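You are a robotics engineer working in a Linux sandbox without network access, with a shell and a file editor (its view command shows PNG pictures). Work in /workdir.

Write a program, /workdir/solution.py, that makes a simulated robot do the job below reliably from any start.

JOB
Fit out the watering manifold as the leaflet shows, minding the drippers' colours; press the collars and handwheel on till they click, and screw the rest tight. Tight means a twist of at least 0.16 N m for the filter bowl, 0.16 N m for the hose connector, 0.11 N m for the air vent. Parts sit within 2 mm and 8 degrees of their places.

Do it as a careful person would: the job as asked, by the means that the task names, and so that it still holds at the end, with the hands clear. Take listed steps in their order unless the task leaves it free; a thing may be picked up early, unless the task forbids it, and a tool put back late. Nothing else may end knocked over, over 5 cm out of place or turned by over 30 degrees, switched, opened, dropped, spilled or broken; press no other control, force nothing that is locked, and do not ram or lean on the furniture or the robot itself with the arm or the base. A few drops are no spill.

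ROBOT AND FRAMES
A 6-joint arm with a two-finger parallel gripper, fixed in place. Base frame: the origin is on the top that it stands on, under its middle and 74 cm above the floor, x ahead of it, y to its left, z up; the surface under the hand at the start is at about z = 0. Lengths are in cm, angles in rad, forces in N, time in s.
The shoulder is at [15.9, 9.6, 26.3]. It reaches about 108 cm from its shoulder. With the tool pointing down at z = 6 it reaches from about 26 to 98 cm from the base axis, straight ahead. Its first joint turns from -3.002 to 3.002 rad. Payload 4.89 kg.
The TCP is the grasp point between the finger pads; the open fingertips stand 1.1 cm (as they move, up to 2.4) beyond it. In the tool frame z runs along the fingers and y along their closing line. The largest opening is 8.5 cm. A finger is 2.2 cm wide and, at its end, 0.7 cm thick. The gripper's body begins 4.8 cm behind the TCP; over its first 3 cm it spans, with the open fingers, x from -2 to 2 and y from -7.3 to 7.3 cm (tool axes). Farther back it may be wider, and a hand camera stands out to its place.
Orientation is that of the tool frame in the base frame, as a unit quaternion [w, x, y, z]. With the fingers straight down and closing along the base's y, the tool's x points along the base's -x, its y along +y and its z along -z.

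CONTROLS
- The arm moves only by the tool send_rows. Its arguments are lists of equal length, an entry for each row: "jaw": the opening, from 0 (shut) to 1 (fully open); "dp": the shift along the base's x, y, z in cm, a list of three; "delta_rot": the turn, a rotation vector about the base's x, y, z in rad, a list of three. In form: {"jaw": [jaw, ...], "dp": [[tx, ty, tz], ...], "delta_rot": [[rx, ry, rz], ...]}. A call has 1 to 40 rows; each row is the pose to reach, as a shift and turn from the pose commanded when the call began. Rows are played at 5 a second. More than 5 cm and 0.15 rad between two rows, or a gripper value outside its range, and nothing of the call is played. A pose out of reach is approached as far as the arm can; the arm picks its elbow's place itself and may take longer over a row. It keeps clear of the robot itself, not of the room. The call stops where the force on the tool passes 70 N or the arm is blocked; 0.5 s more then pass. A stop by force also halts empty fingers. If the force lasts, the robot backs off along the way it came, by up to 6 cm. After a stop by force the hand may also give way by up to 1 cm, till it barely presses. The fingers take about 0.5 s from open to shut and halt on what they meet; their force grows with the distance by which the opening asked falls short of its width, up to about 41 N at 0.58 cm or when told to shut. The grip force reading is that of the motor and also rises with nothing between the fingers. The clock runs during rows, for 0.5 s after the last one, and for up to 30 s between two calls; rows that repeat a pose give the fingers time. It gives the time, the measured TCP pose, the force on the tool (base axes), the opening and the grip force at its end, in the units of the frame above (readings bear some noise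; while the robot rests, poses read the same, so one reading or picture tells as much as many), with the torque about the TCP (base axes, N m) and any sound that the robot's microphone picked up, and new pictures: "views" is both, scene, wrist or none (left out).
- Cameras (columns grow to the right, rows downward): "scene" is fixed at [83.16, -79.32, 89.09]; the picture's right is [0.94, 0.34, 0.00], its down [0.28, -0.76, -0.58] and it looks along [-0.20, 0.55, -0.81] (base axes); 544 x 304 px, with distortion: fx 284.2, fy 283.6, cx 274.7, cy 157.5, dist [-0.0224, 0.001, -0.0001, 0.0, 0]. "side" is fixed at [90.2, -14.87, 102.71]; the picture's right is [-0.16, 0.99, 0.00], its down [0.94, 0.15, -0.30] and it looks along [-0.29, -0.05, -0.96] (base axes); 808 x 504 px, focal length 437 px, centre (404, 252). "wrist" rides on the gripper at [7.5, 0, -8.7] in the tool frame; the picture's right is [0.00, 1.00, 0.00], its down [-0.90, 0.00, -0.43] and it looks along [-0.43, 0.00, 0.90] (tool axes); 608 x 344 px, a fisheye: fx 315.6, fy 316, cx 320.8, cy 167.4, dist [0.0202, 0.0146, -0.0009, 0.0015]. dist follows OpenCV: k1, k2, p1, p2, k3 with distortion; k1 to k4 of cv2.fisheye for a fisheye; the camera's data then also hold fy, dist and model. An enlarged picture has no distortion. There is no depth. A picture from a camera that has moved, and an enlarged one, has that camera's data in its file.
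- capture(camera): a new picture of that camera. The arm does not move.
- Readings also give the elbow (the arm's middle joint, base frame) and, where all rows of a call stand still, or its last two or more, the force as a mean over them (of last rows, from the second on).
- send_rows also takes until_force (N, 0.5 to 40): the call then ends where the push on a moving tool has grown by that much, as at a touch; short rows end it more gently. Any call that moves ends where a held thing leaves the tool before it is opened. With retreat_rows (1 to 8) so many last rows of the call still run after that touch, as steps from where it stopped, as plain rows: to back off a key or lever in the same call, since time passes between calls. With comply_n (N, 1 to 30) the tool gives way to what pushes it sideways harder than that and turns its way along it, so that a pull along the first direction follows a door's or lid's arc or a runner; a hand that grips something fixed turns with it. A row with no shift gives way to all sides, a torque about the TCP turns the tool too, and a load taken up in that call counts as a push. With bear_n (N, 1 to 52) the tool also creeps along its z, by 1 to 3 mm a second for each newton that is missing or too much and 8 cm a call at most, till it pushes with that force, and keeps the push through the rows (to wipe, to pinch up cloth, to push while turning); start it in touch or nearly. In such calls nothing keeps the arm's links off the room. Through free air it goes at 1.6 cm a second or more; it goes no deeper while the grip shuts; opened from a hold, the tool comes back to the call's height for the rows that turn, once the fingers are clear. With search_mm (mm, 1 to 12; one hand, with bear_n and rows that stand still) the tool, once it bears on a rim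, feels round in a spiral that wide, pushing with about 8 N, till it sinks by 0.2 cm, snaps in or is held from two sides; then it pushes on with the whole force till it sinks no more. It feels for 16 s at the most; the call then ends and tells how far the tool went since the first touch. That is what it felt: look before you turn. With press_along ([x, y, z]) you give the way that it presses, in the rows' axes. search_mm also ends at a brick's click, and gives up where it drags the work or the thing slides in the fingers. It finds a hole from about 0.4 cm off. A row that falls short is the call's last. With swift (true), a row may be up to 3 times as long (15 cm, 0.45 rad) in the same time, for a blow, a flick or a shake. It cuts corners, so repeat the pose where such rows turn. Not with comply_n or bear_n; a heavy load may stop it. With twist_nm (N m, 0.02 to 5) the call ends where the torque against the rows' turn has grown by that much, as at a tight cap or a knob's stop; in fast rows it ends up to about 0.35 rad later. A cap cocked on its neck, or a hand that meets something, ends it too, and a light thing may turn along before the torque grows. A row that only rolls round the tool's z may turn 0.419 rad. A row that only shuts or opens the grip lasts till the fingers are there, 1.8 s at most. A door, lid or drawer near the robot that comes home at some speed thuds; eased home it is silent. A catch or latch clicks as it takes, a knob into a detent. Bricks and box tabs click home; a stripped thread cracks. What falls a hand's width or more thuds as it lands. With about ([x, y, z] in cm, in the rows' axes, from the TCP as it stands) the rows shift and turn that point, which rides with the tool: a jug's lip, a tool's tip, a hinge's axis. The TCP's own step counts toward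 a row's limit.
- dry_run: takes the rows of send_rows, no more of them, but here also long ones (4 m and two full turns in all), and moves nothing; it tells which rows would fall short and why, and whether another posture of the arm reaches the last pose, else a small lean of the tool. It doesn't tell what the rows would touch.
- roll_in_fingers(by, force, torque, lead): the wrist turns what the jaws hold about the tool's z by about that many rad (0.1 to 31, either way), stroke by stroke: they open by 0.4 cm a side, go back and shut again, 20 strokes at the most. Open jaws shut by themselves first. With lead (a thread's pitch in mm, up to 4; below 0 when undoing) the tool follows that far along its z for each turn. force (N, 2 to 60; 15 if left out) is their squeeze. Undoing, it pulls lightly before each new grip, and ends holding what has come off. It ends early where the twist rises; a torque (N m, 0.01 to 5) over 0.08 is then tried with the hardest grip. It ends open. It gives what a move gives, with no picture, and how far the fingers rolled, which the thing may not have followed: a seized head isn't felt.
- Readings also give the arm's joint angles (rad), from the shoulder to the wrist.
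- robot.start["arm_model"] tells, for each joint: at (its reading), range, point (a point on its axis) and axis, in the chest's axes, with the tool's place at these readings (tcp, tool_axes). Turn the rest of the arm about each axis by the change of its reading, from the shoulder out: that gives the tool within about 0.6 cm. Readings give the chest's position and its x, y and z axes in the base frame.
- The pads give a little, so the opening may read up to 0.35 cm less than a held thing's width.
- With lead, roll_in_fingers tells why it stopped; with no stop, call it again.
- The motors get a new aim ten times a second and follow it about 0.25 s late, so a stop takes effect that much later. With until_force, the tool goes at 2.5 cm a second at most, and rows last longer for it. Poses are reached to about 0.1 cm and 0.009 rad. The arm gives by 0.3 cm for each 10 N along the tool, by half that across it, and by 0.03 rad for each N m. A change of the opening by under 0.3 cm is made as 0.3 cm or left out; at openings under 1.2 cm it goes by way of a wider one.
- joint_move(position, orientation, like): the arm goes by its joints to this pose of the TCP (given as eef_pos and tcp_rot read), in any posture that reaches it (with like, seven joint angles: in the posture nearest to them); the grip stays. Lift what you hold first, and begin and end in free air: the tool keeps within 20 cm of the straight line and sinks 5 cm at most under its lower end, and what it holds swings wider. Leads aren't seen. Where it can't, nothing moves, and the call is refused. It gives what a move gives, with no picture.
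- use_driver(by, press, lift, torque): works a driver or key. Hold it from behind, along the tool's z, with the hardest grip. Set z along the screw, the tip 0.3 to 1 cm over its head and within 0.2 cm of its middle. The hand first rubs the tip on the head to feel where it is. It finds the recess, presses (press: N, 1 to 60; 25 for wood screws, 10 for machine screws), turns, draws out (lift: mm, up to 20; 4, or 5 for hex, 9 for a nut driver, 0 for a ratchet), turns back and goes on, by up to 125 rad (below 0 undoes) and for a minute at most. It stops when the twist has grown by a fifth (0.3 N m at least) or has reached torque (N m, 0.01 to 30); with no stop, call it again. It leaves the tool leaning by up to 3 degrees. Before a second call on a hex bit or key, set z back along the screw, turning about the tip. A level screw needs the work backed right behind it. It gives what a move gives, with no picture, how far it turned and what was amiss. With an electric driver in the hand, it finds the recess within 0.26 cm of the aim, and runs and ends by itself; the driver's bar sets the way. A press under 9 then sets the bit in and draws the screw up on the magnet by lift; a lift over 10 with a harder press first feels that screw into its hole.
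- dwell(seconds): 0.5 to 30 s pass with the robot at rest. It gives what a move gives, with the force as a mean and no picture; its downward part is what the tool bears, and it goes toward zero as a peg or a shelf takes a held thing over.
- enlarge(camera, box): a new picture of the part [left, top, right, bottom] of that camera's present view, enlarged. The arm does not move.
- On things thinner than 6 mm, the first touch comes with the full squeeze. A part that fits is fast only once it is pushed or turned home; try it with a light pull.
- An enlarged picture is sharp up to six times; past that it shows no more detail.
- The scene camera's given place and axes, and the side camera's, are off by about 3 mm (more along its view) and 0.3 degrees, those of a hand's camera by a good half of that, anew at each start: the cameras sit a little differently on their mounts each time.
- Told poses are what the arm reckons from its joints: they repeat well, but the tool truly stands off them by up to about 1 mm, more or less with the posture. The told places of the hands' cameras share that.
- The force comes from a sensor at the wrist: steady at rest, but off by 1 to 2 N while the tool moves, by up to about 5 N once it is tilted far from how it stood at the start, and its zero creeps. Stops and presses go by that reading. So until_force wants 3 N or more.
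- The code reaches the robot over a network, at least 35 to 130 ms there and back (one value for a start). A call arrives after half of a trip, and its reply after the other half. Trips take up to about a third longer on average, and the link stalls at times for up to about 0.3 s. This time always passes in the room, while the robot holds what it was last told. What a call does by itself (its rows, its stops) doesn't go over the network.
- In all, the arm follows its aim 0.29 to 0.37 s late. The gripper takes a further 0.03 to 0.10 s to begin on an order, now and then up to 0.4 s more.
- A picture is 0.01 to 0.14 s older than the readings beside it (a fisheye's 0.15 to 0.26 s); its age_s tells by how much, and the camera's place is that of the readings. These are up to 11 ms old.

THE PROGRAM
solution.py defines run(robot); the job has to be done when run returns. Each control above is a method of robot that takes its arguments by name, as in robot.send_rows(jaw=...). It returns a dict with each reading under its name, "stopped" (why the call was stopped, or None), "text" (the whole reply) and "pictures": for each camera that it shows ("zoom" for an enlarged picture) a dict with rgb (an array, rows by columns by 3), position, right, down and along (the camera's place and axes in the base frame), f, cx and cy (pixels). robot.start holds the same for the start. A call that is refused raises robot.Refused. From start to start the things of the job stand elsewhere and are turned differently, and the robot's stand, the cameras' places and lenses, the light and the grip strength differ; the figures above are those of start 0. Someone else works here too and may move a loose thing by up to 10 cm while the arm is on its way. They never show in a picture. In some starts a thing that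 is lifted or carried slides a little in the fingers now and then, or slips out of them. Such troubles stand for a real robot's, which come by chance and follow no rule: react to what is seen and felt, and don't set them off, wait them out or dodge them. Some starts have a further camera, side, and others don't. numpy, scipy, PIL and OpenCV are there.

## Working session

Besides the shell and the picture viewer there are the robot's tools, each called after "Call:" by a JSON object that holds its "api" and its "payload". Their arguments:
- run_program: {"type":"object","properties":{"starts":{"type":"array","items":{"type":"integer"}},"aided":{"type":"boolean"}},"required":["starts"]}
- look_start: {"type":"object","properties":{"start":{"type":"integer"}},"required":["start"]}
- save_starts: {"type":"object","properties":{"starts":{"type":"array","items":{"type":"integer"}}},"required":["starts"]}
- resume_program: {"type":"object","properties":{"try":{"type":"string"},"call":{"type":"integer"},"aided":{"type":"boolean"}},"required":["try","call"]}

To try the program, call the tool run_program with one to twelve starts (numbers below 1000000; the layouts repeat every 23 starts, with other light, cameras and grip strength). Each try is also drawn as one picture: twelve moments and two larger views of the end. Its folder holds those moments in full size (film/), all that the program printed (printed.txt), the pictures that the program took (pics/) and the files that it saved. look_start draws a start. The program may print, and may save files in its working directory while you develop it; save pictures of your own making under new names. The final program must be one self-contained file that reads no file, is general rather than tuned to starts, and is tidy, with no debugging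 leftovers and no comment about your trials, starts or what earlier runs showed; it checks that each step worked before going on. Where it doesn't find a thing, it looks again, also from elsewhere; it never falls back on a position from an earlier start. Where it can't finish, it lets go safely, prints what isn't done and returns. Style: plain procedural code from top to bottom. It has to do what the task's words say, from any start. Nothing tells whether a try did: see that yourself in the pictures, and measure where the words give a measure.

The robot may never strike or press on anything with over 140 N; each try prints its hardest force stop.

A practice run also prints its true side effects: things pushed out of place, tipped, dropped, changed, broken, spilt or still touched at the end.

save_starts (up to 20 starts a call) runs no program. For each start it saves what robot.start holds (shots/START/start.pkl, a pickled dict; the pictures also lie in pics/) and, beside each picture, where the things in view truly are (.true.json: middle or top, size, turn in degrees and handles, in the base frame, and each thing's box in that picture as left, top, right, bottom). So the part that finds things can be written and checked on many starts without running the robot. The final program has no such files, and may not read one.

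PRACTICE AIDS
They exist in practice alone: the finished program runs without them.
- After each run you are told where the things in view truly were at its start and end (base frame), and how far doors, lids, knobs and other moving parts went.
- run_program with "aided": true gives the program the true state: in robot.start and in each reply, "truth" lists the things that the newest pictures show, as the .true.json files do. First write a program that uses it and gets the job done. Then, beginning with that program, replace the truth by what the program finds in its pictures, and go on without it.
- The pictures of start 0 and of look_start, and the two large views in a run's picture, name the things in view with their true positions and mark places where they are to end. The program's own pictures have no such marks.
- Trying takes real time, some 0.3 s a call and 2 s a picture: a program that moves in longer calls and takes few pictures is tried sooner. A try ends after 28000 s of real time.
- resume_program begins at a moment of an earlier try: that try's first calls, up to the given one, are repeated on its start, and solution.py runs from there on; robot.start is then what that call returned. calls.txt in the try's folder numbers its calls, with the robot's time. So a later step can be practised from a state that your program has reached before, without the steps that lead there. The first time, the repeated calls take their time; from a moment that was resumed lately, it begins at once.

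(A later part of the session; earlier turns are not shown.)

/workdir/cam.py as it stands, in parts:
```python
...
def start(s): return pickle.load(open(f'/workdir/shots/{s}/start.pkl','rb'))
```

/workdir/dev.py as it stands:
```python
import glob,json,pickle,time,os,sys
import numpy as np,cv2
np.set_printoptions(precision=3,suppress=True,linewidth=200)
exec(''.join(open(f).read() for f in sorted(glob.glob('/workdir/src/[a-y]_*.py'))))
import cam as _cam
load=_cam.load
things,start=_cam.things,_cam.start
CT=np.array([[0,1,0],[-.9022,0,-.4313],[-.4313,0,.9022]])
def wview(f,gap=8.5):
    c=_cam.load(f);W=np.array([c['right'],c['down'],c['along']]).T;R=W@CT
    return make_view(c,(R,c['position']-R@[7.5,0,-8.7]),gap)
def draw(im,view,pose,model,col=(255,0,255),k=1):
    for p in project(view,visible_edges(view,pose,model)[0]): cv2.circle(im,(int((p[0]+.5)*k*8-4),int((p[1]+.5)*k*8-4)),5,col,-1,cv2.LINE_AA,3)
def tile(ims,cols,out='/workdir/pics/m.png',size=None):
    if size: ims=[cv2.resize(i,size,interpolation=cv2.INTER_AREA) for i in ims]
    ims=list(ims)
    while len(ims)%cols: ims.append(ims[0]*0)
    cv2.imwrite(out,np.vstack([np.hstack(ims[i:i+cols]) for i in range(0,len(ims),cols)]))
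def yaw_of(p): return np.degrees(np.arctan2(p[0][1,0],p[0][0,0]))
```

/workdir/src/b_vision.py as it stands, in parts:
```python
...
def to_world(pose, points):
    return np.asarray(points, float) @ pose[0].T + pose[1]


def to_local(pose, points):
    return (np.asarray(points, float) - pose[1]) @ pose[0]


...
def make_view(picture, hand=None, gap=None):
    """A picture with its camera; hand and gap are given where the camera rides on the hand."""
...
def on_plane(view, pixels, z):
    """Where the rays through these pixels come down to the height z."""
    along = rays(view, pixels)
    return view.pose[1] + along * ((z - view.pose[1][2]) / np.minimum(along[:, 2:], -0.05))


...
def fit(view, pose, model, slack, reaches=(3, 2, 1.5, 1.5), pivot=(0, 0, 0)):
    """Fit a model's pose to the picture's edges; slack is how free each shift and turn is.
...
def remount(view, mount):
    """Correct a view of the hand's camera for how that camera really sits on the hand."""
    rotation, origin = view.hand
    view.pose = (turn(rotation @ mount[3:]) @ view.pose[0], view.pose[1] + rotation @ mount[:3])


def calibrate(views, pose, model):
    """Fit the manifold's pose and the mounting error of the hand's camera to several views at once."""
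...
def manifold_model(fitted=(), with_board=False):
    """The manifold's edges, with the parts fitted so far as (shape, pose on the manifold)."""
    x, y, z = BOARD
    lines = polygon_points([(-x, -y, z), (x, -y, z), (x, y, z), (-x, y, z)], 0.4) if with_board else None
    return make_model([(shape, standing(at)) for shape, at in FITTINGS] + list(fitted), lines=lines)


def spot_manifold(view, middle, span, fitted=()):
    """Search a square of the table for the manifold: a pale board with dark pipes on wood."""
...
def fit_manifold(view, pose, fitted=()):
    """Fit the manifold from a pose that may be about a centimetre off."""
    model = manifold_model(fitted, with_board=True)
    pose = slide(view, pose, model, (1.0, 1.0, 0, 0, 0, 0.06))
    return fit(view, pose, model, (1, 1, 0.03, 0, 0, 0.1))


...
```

View /workdir/pics/m.png

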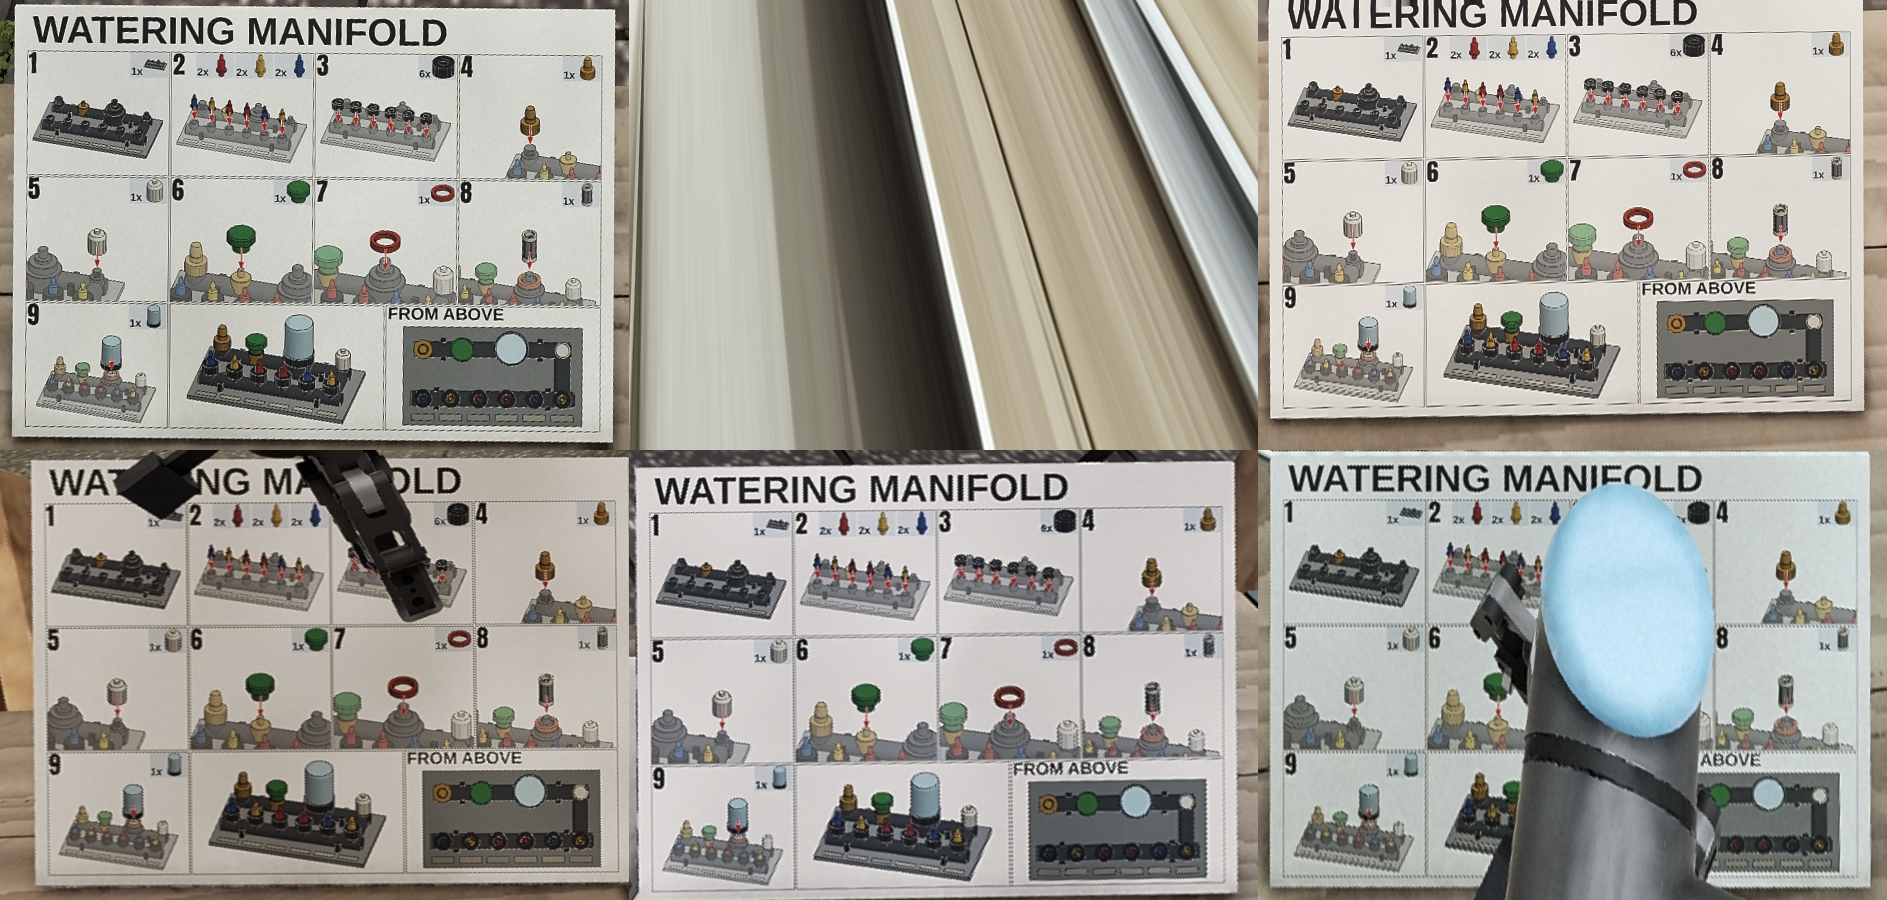

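```bash
cd /workdir && ls runs/008_start4/pics/*.png | tr '\n' ' ' | sed 's#runs/008_start4/pics/##g'; echo; sed -n '/def run/,$p' runs/008_start4/solution.py; cat ba1.py | head -40; sed -n '/def run/,$p' runs/009_start12/solution.py;  ls runs/009_start12/pics/*.png | tr '\n' ' ' | sed 's#runs/009_start12/pics/##g'; cat runs/008_start4/pics/0*_zoom.json | head -c 600
```

```text
000_scene.png 000_side.png 000_wrist.png 003_wrist.png 006_wrist.png 008_wrist.png 010_wrist.png 013_wrist.png 014_zoom.png 016_wrist.png 017_zoom.png 020_wrist.png 021_zoom.png 023_wrist.png 024_zoom.png 027_wrist.png 028_zoom.png 030_wrist.png 031_zoom.png 034_wrist.png 035_zoom.png 037_wrist.png 038_zoom.png 041_wrist.png 042_zoom.png 044_wrist.png 045_zoom.png 048_wrist.png 049_zoom.png 051_wrist.png 052_zoom.png 055_wrist.png 056_zoom.png 058_wrist.png 059_zoom.png 062_wrist.png 063_zoom.png 065_wrist.png 066_zoom.png 069_wrist.png 070_zoom.png 072_wrist.png 073_zoom.png 076_wrist.png 077_zoom.png 079_wrist.png 080_zoom.png 083_wrist.png 084_zoom.png 087_wrist.png 089_zoom.png 091_wrist.png 092_zoom.png 095_wrist.png 096_zoom.png 098_wrist.png 099_zoom.png 102_wrist.png 103_zoom.png 105_wrist.png 106_zoom.png 
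def run(robot):
    init(robot)
    a=np.radians(-39);M=np.array([70.7,-32.3,0]);ex=np.array([np.cos(a),np.sin(a),0]);ey=np.array([-np.sin(a),np.cos(a),0]);ez=np.array([0,0,1])
    go([55,-30,30],down(a))
    for h in (a-0.6,a+0.5,a+1.57,a+2.4):
        look(M+3*ez,h,27)
    for x,y,z in ((-10.5,4,4),(-4.5,4,4),(2.8,4,5),(10.5,4,4),(-8.4,-2.6,3),(0,-2.6,3),(8.4,-2.6,3)):
        for h,t in ((a+0.1,0),(a+1.57,0.25),(a+2.5,0)):
            look(M+x*ex+y*ey+z*ez,h,20,t,hw=80)
    go(S['p']*[1,1,0]+[0,0,22])
    for h,t in ((0,0),(1.2,0.35),(-1.2,0.35)):
        look([49.5,3.7,2.5],h,20,t,hw=110)
    for h,t in ((0,0),(1.2,0.35),(-1.2,0.35)):
        look([51.1,-12,0.8],h,17,t,hw=55)
from ba import *
ids=[14,17,21,24,28,31,35,38,42,45,49,52,56,59,63,66,70,73,77,80,84,89,92,96,99,103,106]
VS=views('runs/008_start4',ids)
a=np.radians(-39);M=np.array([70.7,-32.3]);A=np.array([[np.cos(a),np.sin(a)],[-np.sin(a),np.cos(a)]])
L=lambda x,y:M+np.array([x,y])@A
o=dict(inlet=dict(outer=[(1.28,3.4),(1.28,3.65),(.9,3.66),(.84,5.0)],xy=L(-10.48,3.88),views=[0,1,2],rims=[1,3]),
valve=dict(outer=[(1.28,3.5),(1.28,4.0),(1.2,4.08),(.4,4.081),(.4,5.2),(.3,5.3)],xy=L(-4.57,3.92),views=[3,4,5],rims=[1,2,3,4,5]),
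head=dict(outer=[(2.6,3.0),(2.6,3.3),(1.93,3.301),(1.93,4.58),(1.15,4.581),(1.15,5.37),(.68,5.371),(.68,6.6),(.54,6.8)],xy=L(2.82,4.17),views=[6,7,8],rims=[1,2,3,4,5,6,7,8]),
vent=dict(outer=[(.98,3.6),(.98,3.78),(.62,3.781),(.55,4.93)],xy=L(10.5,4.05),views=[9,10,11],rims=[1,3]),
collar=dict(outer=[(1.38,0),(1.38,1.6)],bore=[(.67,1.3),(.67,1.6)],xy=[51.13,-12.04],views=[24,25,26],rims=[0,1,3]))
for i in range(6):
    o[f'p{i}']=dict(outer=[(1.08,3.7),(1.08,4.4),(.97,4.6)],bore=[(.5,4.45),(.65,4.6)],xy=L(-10.43+4.2*i,-3.5+.028*i),views=[12+i//2*3+k for k in range(3)],rims=[1,2,3,4])
x,g=bundle(o,VS,iters=(7,6,4,3,2.5))
P=np.array([g[f'p{i}'][0][:2] for i in range(6)]);c=P.mean(0);d=np.linalg.svd(P-c)[2][0];d*=np.sign(d@A[0]);B=np.array([d,[-d[1],d[0]]])
print(np.degrees(np.arctan2(d[1],d[0])),c,B@(c-M))
for n in g: print(n,B@(g[n][0][:2]-c))
o={}
for i,xy in enumerate([(48.3,1.9),(50.7,5.6),(51.9,-.4)]):
    o[f'd{i}']=dict(outer=[(.85,1.6),(.85,1.85),(.6,1.86),(.6,3.5),(.45,3.7),(.25,3.71),(.25,4.1),(.36,4.11),(.2,4.8)],xy=xy,views=[0,1,2])
bundle(o,VS[21:24],m0=x[:6],sm=.001,iters=(9,7,6,4,3,2.5),out='pics/m2.png',cols=6)
a,b=cv2.imread('pics/m.png'),cv2.imread('pics/m2.png');cv2.imwrite('pics/m.png',np.vstack([a[:750],b[:250]]))
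def run(robot):
    init(robot)
    go([50,-15,25],down(0))
    for P,hw,d in (([38.6,-18.4,1.2],55,19),([36.8,-11.5,.4],55,19),([51.4,-5,2],55,20),([58.4,-9.7,1.5],55,19),([59.3,-3.8,2.5],60,21),([63,3.9,4],85,24)):
        for h,t in ((0.2,0),(1.75,0.0),(1.0,0.3),(1.45,0.7)):
            if P[0]<40: h+=0.5 if t else 0
            look(P,h,d,t,hw=hw)
000_scene.png 000_side.png 000_wrist.png 004_wrist.png 005_zoom.png 010_wrist.png 011_zoom.png 016_wrist.png 017_zoom.png 022_wrist.png 023_zoom.png 028_wrist.png 029_zoom.png 034_wrist.png 035_zoom.png 040_wrist.png 041_zoom.png 045_wrist.png 046_zoom.png 051_wrist.png 052_zoom.png 057_wrist.png 058_zoom.png 063_wrist.png 064_zoom.png 069_wrist.png 070_zoom.png 075_wrist.png 076_zoom.png 081_wrist.png 082_zoom.png 087_wrist.png 088_zoom.png 092_wrist.png 093_zoom.png 098_wrist.png 099_zoom.png 104_wrist.png 105_zoom.png 110_wrist.png 111_zoom.png 116_wrist.png 117_zoom.png 122_wrist.png 123_zoom.png 128_wrist.png 129_zoom.png 133_wrist.png 134_zoom.png 139_wrist.png 140_zoom.png {"position": [57.94, -17.75, 22.07], "right": [0.55, 0.8352, -0.0038], "down": [0.7532, -0.4941, 0.4342], "along": [0.3608, -0.2417, -0.9008], "f": 1167.1, "cx": 306.9, "cy": 311.1, "age_s": 0.206}{"position": [56.9, -32.44, 19.28], "right": [-0.7743, 0.6328, -0.0003], "down": [0.4864, 0.5953, 0.6395], "along": [0.4049, 0.495, -0.7688], "f": 1167.1, "cx": 311.1, "cy": 301.5, "age_s": 0.215}{"position": [67.09, -30.94, 22.09], "right": [-0.9695, -0.2451, -0.0031], "down": [-0.2232, 0.8777, 0.4242], "along": [-0.1013, 0.4119, -0.9055], "f": 1167.1, "cx": 306.9, "cy": 299.6, "age_s": 0.207}{"posi
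```

```bash
cd /workdir && cat > t4.py <<'E'
from dev import *
D='runs/008_start4/pics/'
def zview(f,w,gap=8.5):
    return make_view(load(f),w.hand,gap)
W=[wview(D+f'{i:03d}_wrist.png') for i in (3,6,8,10)]
v=make_view(load(D+'000_scene.png'));p,q=spot_manifold(v,(45,0),60)
for w in W:
    t=time.time();pp,q=fit_manifold(w,p);print(pp[1],yaw_of(pp),q,time.time()-t)
t=time.time();pose,mount=calibrate(W,pp,manifold_model());print(pose[1],yaw_of(pose),mount[:3],mount[3:]*1000,time.time()-t)
ids=[13,16,20,23,27,30,34,37,41,44,48,51,55,58,62,65,69,72,76,79,83]
for name,sel in(('all',ids),('a',ids[0::4]),('b',ids[1::4])):
    W2=[wview(D+f'{i:03d}_wrist.png') for i in sel]
    pose2,mount2=calibrate(W2,pose,manifold_model());print(name,pose2[1],yaw_of(pose2),mount2[:3],mount2[3:]*1000)
Z=[zview(D+f'{i+1:03d}_zoom.png',wview(D+f'{i:03d}_wrist.png')) for i in ids]
for z in Z: remount(z,mount)
pose3,mount3=calibrate(Z,pose,manifold_model());print('zoom',pose3[1],yaw_of(pose3),(mount+mount3)[:3],(mount+mount3)[3:]*1000)
for i in ids:
    w=wview(D+f'{i:03d}_wrist.png');z=zview(D+f'{i+1:03d}_zoom.png',w);remount(w,mount);remount(z,mount)
    a,qa=fit(w,pose,manifold_model(),(.3,.3,0,0,0,.01))
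    at=to_local(pose,on_plane(z,[[304,304]],4)[0]);at[2]=0
    b,qb=fit(z,pose,manifold_model(),(.3,.3,0,0,0,.001),(6,4,3,2),pivot=at)
    print(i,at,to_local(pose,to_world(a,at))-at,round(qa,2),to_local(pose,to_world(b,at))-at,round(qb,2))
E
python3 t4.py
```

```text
[ 70.666 -32.407   0.033] -38.644128382822245 0.6063233417420562 0.18550729751586914
[ 70.776 -32.45    0.054] -38.64204644376501 0.5981559319620875 0.12209844589233398
[ 70.795 -32.375   0.003] -38.59568909511768 0.6168026283942276 0.11084771156311035
[ 70.672 -32.355   0.019] -38.45667332714806 0.6060411817251844 0.1219334602355957
[ 70.701 -32.394   0.02 ] -38.62846610422958 [ 0.014 -0.011  0.05 ] [-1.519  1.051 -0.083] 0.21166586875915527
all [ 70.719 -32.362  -0.004] -38.548542160091415 [ 0.021 -0.065  0.065] [-2.753  0.714 -1.634]
a [ 70.718 -32.359   0.024] -38.63884332226943 [-0.021 -0.037  0.019] [-3.579  2.725  0.029]
b [ 70.713 -32.353   0.013] -38.54141417989212 [ 0.045 -0.036  0.05 ] [-0.649 -0.301 -1.344]
zoom [ 70.711 -32.354   0.025] -38.56988827835074 [-0.06  -0.033 -0.006] [-0.513  5.912 -2.622]
13 [-10.614   4.163   0.   ] [ 0.028  0.032 -0.   ] 0.53 [-0.026  0.061 -0.   ] 0.66
16 [-10.513   4.051   0.   ] [-0.039  0.009 -0.   ] 0.56 [-0.041  0.028 -0.   ] 0.62
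20 [-10.456   4.085   0.   ] [-0.005 -0.038 -0.   ] 0.65 [-0.039 -0.028  0.   ] 0.75
23 [-4.627  4.11   0.   ] [ 0.033  0.042 -0.   ] 0.56 [-0.009  0.062 -0.   ] 0.55
27 [-4.516  4.009  0.   ] [-0.021  0.015 -0.   ] 0.59 [-0.036 -0.02  -0.   ] 0.74
30 [-4.435  4.067  0.   ] [-0.032  0.013 -0.   ] 0.6 [-0.033  0.    -0.   ] 0.66
34 [3.138 4.068 0.   ] [-0.042  0.02  -0.   ] 0.6 [-0.045  0.047 -0.   ] 0.65
37 [2.772 4.793 0.   ] [-0.009  0.009 -0.   ] 0.56 [-0.024  0.053 -0.   ] 0.57
41 [2.444 4.274 0.   ] [0.015 0.057 0.   ] 0.61 [-0.032  0.035 -0.   ] 0.53
44 [10.379  4.005  0.   ] [-0.015  0.076 -0.   ] 0.62 [-0.004  0.102 -0.   ] 0.71
48 [10.448  3.901  0.   ] [-0.047  0.041  0.   ] 0.55 [-0.058  0.019 -0.   ] 0.61
51 [10.544  3.986  0.   ] [-0.046  0.026  0.   ] 0.57 [-0.101  0.027  0.   ] 0.4
55 [-9.02  -2.557  0.   ] [-0.018  0.044 -0.   ] 0.56 [0.021 0.035 0.   ] 0.38
58 [-8.461 -3.386  0.   ] [-0.024 -0.026  0.   ] 0.52 [-0.04   0.029 -0.   ] 0.46
62 [-8.043 -2.785  0.   ] [0.003 0.02  0.   ] 0.59 [-0.021  0.033  0.   ] 0.38
65 [-0.634 -2.557  0.   ] [ 0.021  0.052 -0.   ] 0.54 [0.018 0.03  0.   ] 0.33
69 [-0.114 -3.461  0.   ] [0.043 0.034 0.   ] 0.5 [0.005 0.091 0.   ] 0.37
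72 [ 0.366 -2.845  0.   ] [-0.069  0.009  0.   ] 0.57 [-0.034  0.045  0.   ] 0.38
76 [ 7.762 -2.657  0.   ] [0.001 0.102 0.   ] 0.57 [0.019 0.053 0.   ] 0.31
79 [ 8.283 -3.483  0.   ] [-0.053 -0.022  0.   ] 0.48 [-0.065  0.015  0.   ] 0.32
83 [ 8.744 -2.944  0.   ] [-0.007  0.001  0.   ] 0.52 [-0.057  0.03   0.   ] 0.37
```

```bash
cd /workdir && cat >> t4.py <<'E'
ims=[]
for i in (13,27,37,48,58,69):
    w=wview(D+f'{i:03d}_wrist.png');z=zview(D+f'{i+1:03d}_zoom.png',w);remount(z,mount)
    at=to_local(pose,on_plane(z,[[304,304]],4)[0]);at[2]=0
    b,qb=fit(z,pose,manifold_model(),(.3,.3,0,0,0,.001),(6,4,3,2),pivot=at)
    im=z.rgb[:,:,::-1].copy();im=(255*(im/255.)**.7).astype(np.uint8);draw(im,z,b,manifold_model());ims.append(im)
tile(ims,3)
E
python3 t4.py >/dev/null
```

```text
(no output)
```

View /workdir/pics/m.png

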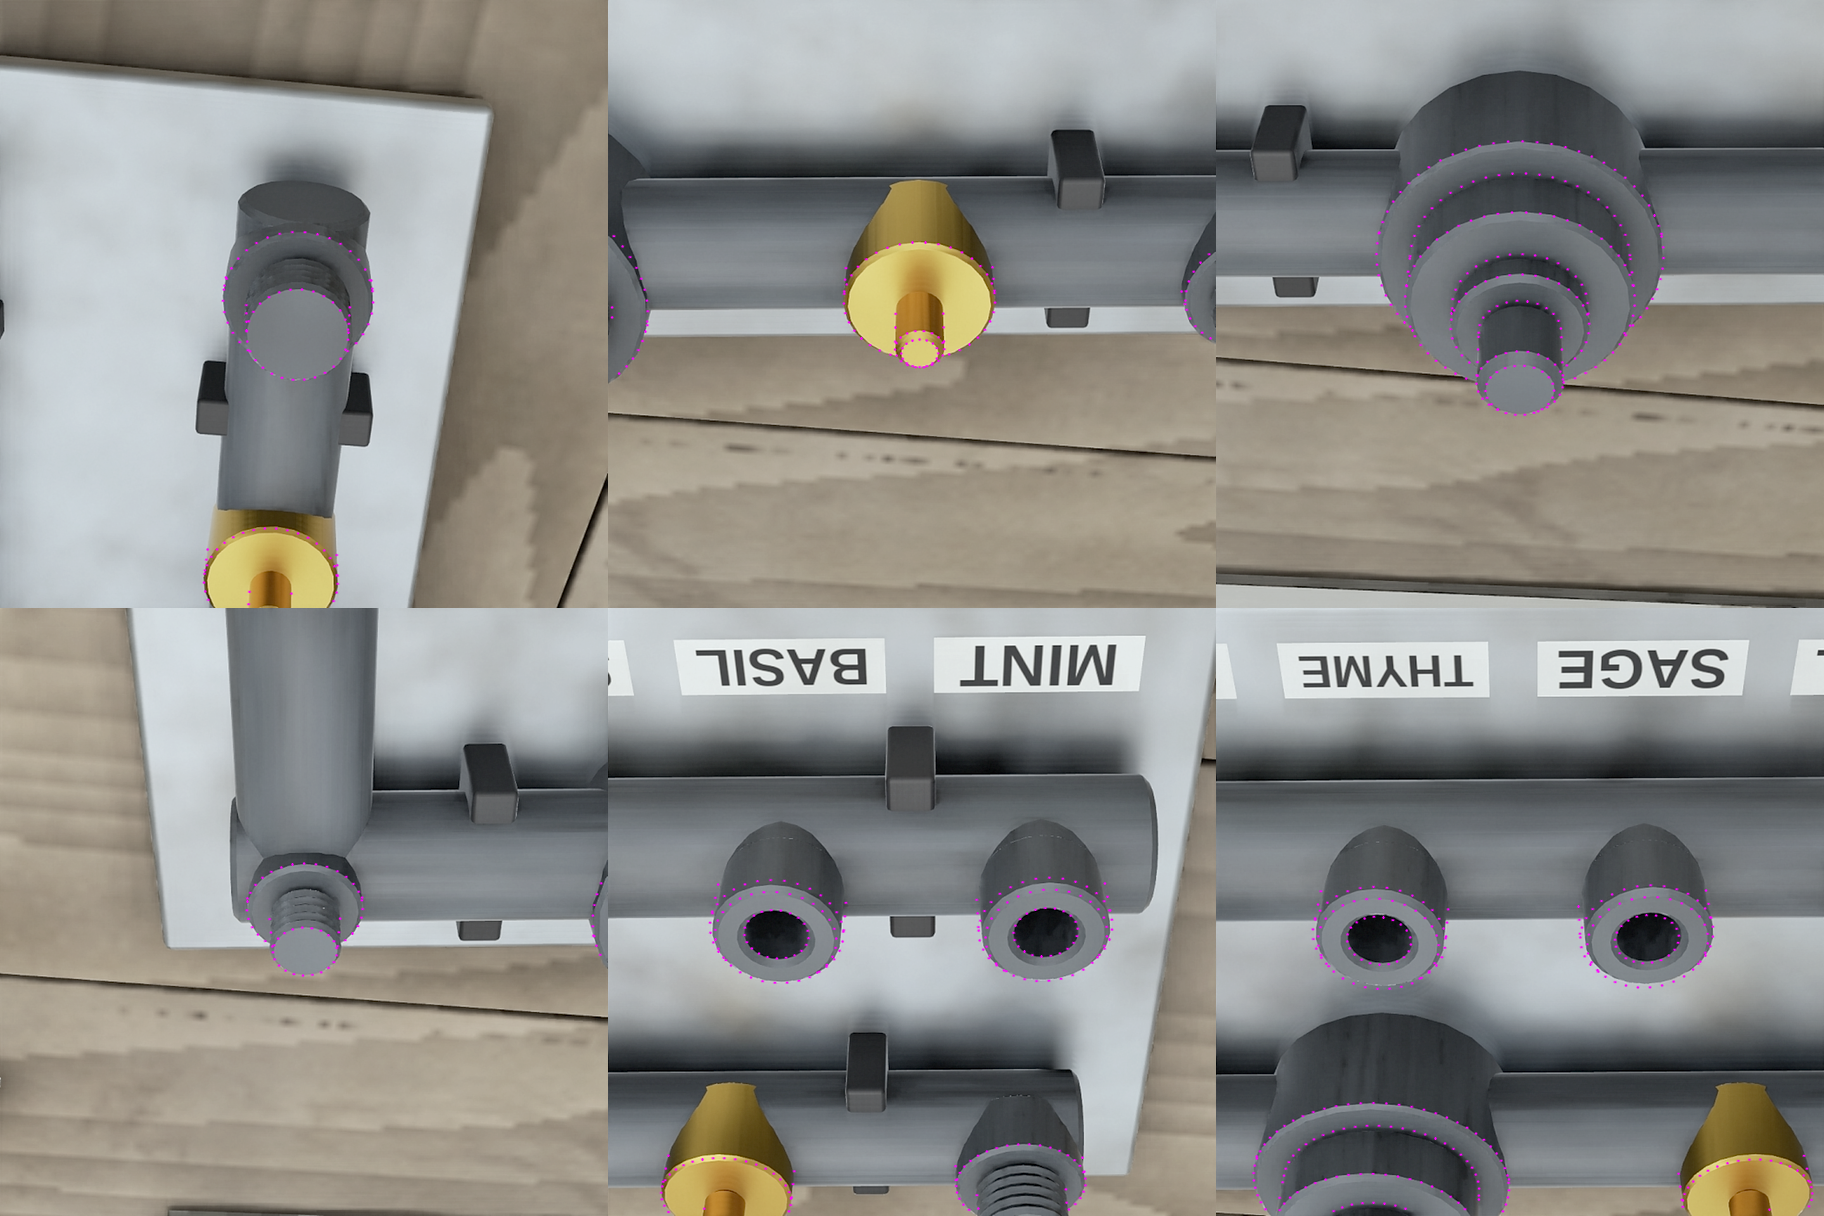

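```bash
cd /workdir && sed -n '/def run/,$p' runs/007_start12/solution.py; cut -c1-400 runs/007_start12/printed.txt | head -40; python3 - <<'E'
import pickle
d=pickle.load(open('/workdir/shots/12/start.pkl','rb'))
for k,v in d.items():
    if k!='pictures': print(k,str(v)[:700])
E
```

```text
def run(robot):
    init(robot)
    r=go([45,10,35],down(0.6));
    q=q6(S['q']);print(q,ik(S['p'],S['R'],1))
    b=ik([40,10,25],down(1.2),-1);print(b)
    mid=(q+b)/2
    m0=q.copy();m0[1:3]=[-0.2,1.9]
    a=ik([45,10,42],down(0.6),1)
    for k in (0.3,0.5,0.7,1.0):
        w=q+(b-q)*k; w[1]-=0.25*np.sin(np.pi*k)
        print(fk(w)[0]);jm(w)
    r=robot.capture(camera='scene')
    for h in (0,1.0,2.0,3.0,4.0):
        r=dry([([50,0,20],down(min(h,2.))),([50,0,8],down(h))]+[([x,0,8],down(h)) for x in range(48,18,-1)]);print(h,r['text'])
    r=dry([([x,0,8],down(1.2)) for x in range(40,80,1)]);print(r['text'])
    for t in (0,-0.2,-0.4,-0.6):
      for h in (1.57,3.14,4.71):
        R=rot([t,0,0])@down(h)
        r=dry([([30,30,20],down(2)),([10.9,36,20],down(3)),([10.9,36,1.3],R)]+[([10.9,y,1.3],R) for y in range(34,12,-1)]);print(t,h,r['text'])
    c=robot.start['pictures']['scene']
    for h in (0,1.57,3.0):
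        go([38,0,14],down(h))
        zoom('scene',c,S['p']+[0,0,8],90)
[-0.087 -0.25   2.035  1.789  1.573 -0.682] [-0.087 -0.25   2.034  1.789  1.571 -0.682]
[-0.102  0.199  1.871 -1.072 -1.571  1.84 ]
[32.468 30.668 45.586]
JM [-0.09 -0.32  1.99  0.93  0.63  0.07] [32.468 30.668 45.586] -> [-0.093, -0.323, 0.0, 1.988, 0.935, 0.63, 0.079] 4.2 None
[39.288 34.618 53.332]
JM [-0.09 -0.28  1.95  0.36  0.    0.58] [39.288 34.618 53.332] -> [-0.096, -0.276, 0.0, 1.955, 0.354, 0.002, 0.576] 5.9 None
[50.31  28.82  45.201]
JM [-0.1  -0.14  1.92 -0.21 -0.63  1.08] [50.31  28.82  45.201] -> [-0.099, -0.134, 0.0, 1.918, -0.216, -0.621, 1.08] 7.5 None
[40. 10. 25.]
JM [-0.1   0.2   1.87 -1.07 -1.57  1.84] [40. 10. 25.] -> [-0.106, 0.197, 0.0, 1.873, -1.072, -1.567, 1.836] 9.5 None
0 would fall short: row 28, 29, 30, 31, 32 (row 28: the arm would meet the robot's body; short by 1.2 cm and 0.0 rad; no clear posture reaches the last pose from here; it does with the tool turned by [-0.367, 0.367, 0.0] rad about the base axes)
1.0 would fall short: row 28, 29, 30, 31, 32 (row 28: the arm would meet the robot's body; short by 1.3 cm and 0.0 rad; no clear posture reaches the last pose from here)
2.0 would fall short: row 27, 28, 29, 30, 31, 32 (row 27: the arm would meet the robot's body; short by 0.4 cm and 0.0 rad; no clear posture reaches the last pose from here)
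3.0 would fall short: row 27, 28, 29, 30, 31, 32 (row 27: the arm would meet the robot's body; short by 0.4 cm and 0.0 rad; no clear posture reaches the last pose from here; it does with the tool turned by [0.035, 0.262, 0.0] rad about the base axes)
4.0 would fall short: row 27, 28, 29, 30, 31, 32 (row 27: the arm would meet the robot's body; short by 0.4 cm and 0.0 rad; no clear posture reaches the last pose from here)
would fall short: row 32, 33, 34, 35, 36, 37, 38, 39, 40 (row 32: joint 4 at its end (1 is at the shoulder); short by 0.6 cm and 0.0 rad; another posture of the arm reaches the last pose)
0 1.57 would fall short: row 17, 18, 19, 20, 21, 22, 23, 24, 25 (row 17: the arm would meet the robot's body; short by 1.0 cm and 0.0 rad; no clear posture reaches the last pose from here; it does with the tool turned by [-0.524, 0.0, 0.0] rad about the base axes)
0 3.14 would fall short: row 18, 19, 20, 21, 22, 23, 24, 25 (row 18: the arm would meet the robot's body; short by 0.4 cm and 0.0 rad; no clear posture reaches the last pose from here)
0 4.71 would fall short: row 3, 4, 5, 6, 7, 8, 9, 10, 11, 12, 13, 14, 15, 16, 17, 18, 19, 20, 21, 22, 23, 24, 25 (row 3: joint 6 at its end (1 is at the shoulder); short by 11.0 cm and 2.705 rad; no clear posture reaches the last pose from here)
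-0.2 1.57 would fall short: row 22, 23, 24, 25 (row 22: the arm would meet the robot's body; short by 0.6 cm and 0.0 rad; no clear posture reaches the last pose from here; it does with the tool turned by [-0.367, -0.367, 0.07] rad about the base axes)
-0.2 3.14 would fall short: row 19, 20, 21, 22, 23, 24, 25 (row 19: the arm would meet the robot's body; short by 0.5 cm and 0.0 rad; no clear posture reaches the last pose from here)
-0.2 4.71 would fall short: row 3, 4, 5, 6, 7, 8, 9, 10, 11, 12, 13, 14, 15, 16, 17, 18, 19, 20, 21, 22, 23, 24, 25 (row 3: joint 6 at its end (1 is at the shoulder); short by 11.3 cm and 2.775 rad; no clear posture reaches the last pose from here; it does with the tool turned by [-0.262, 0.0, 0.0] rad about the base axes)
-0.4 1.57 would fall short: row 25 (row 25: the arm would meet the robot's body; short by 1.0 cm and 0.0 rad; no clear posture reaches the last pose from here; it does with the tool turned by [-0.192, -0.175, 0.07] rad about the base axes)
-0.4 3.14 would fall short: row 20, 21, 22, 23, 24, 25 (row 20: the arm would meet the robot's body; short by 0.5 cm and 0.0 rad; no clear posture reaches the last pose from here)
-0.4 4.71 would fall short: row 3, 4, 5, 6, 7, 8, 9, 10, 11, 12, 13, 14, 15, 16, 17, 18, 19, 20, 21, 22, 23, 24, 25 (row 3: joint 6 at its end (1 is at the shoulder); short by 11.5 cm and 2.827 rad; another posture of the arm reaches the last pose)
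-0.6 1.57 every row is in reach
-0.6 3.14 would fall short: row 22, 23, 24, 25 (row 22: the arm would meet the robot's body; short by 1.1 cm and 0.0 rad; no clear posture reaches the last pose from here)
-0.6 4.71 would fall short: row 3, 4, 5, 6, 7, 8, 9, 10, 11, 12, 13, 14, 15, 16, 17, 18, 19, 20, 21, 22, 23, 24, 25 (row 3: joint 6 at its end (1 is at the shoulder); short by 11.7 cm and 2.827 rad; no clear posture reaches the last pose from here; it does with the tool turned by [0.0, 0.209, -0.14] rad about the base axes)
stopped None
text time_s: 0.0
eef_pos: [58.45, -15.95, 32.04]
tcp_rot: [0.0, 0.0, 1.0, 0.0]
wrist_force: [0.0, 0.0, 0.0]
moment: [0.0, 0.0, 0.0]
finger_gap: 8.51
gripper_force: 0.1
joint angles: [-0.543, 0.138, 0.0, 1.747, 1.887, 1.571, -0.543]
elbow: [11.39, -2.41, 68.41]
chest position: [0.02, -0.01, 26.3]
chest axes: [[1.0, 0.0004, 0.0], [-0.0004, 1.0, 0.0], [0.0, 0.0, 1.0]]
time_s 0.0
eef_pos [58.45, -15.95, 32.04]
tcp_rot [0.0, 0.0, 1.0, 0.0]
wrist_force [0.0, 0.0, 0.0]
moment [0.0, 0.0, 0.0]
finger_gap 8.51
gripper_force 0.1
joint angles [-0.543, 0.138, 0.0, 1.747, 1.887, 1.571, -0.543]
elbow [11.39, -2.41, 68.41]
chest position [0.02, -0.01, 26.3]
chest axes [[1.0, 0.0004, 0.0], [-0.0004, 1.0, 0.0], [0.0, 0.0, 1.0]]
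arm_model {'at': [-0.54227, 0.13875, 0.0, 1.74707, 1.886, 1.57097, -0.54262], 'range': [[-2.96706, 2.96706], [-1.65806, 1.95477], [0.0, 0.0], [0.03491, 2.86234], [-1.15192, 4.76475], [-2.96706, 2.96706], [-3.05433, 3.05433]], 'point': [[6.0, 0.0, 0.0], [13.12, 11.82, 0.0], [13.12, 11.82, 0.0], [11.39, -2.43, 42.1], [43.32, -21.67, 29.95], [49.87, -10.79, 29.95], [58.44, -15.95, 19.95]], 'axis': [[0.0, 0.0, 1.0], [0.5161, 0.8565, 0.0], [0.0, 0.0, 0.0], [0.5161, 0.8565, 0.0], [-0.5161, -0.8565, 0.0], [-0.8565, 0.5161, -0.0002], [0.0, -0.0003, -1.0]], 'slides': [False, False, False, False, False, False, False], 'tcp': [58.44, -15.96, 5.75], 'tool_axes': [[-1.0, -0.0004, 0.0], [-0.0004, 1.0, -0.0003], [0.
```

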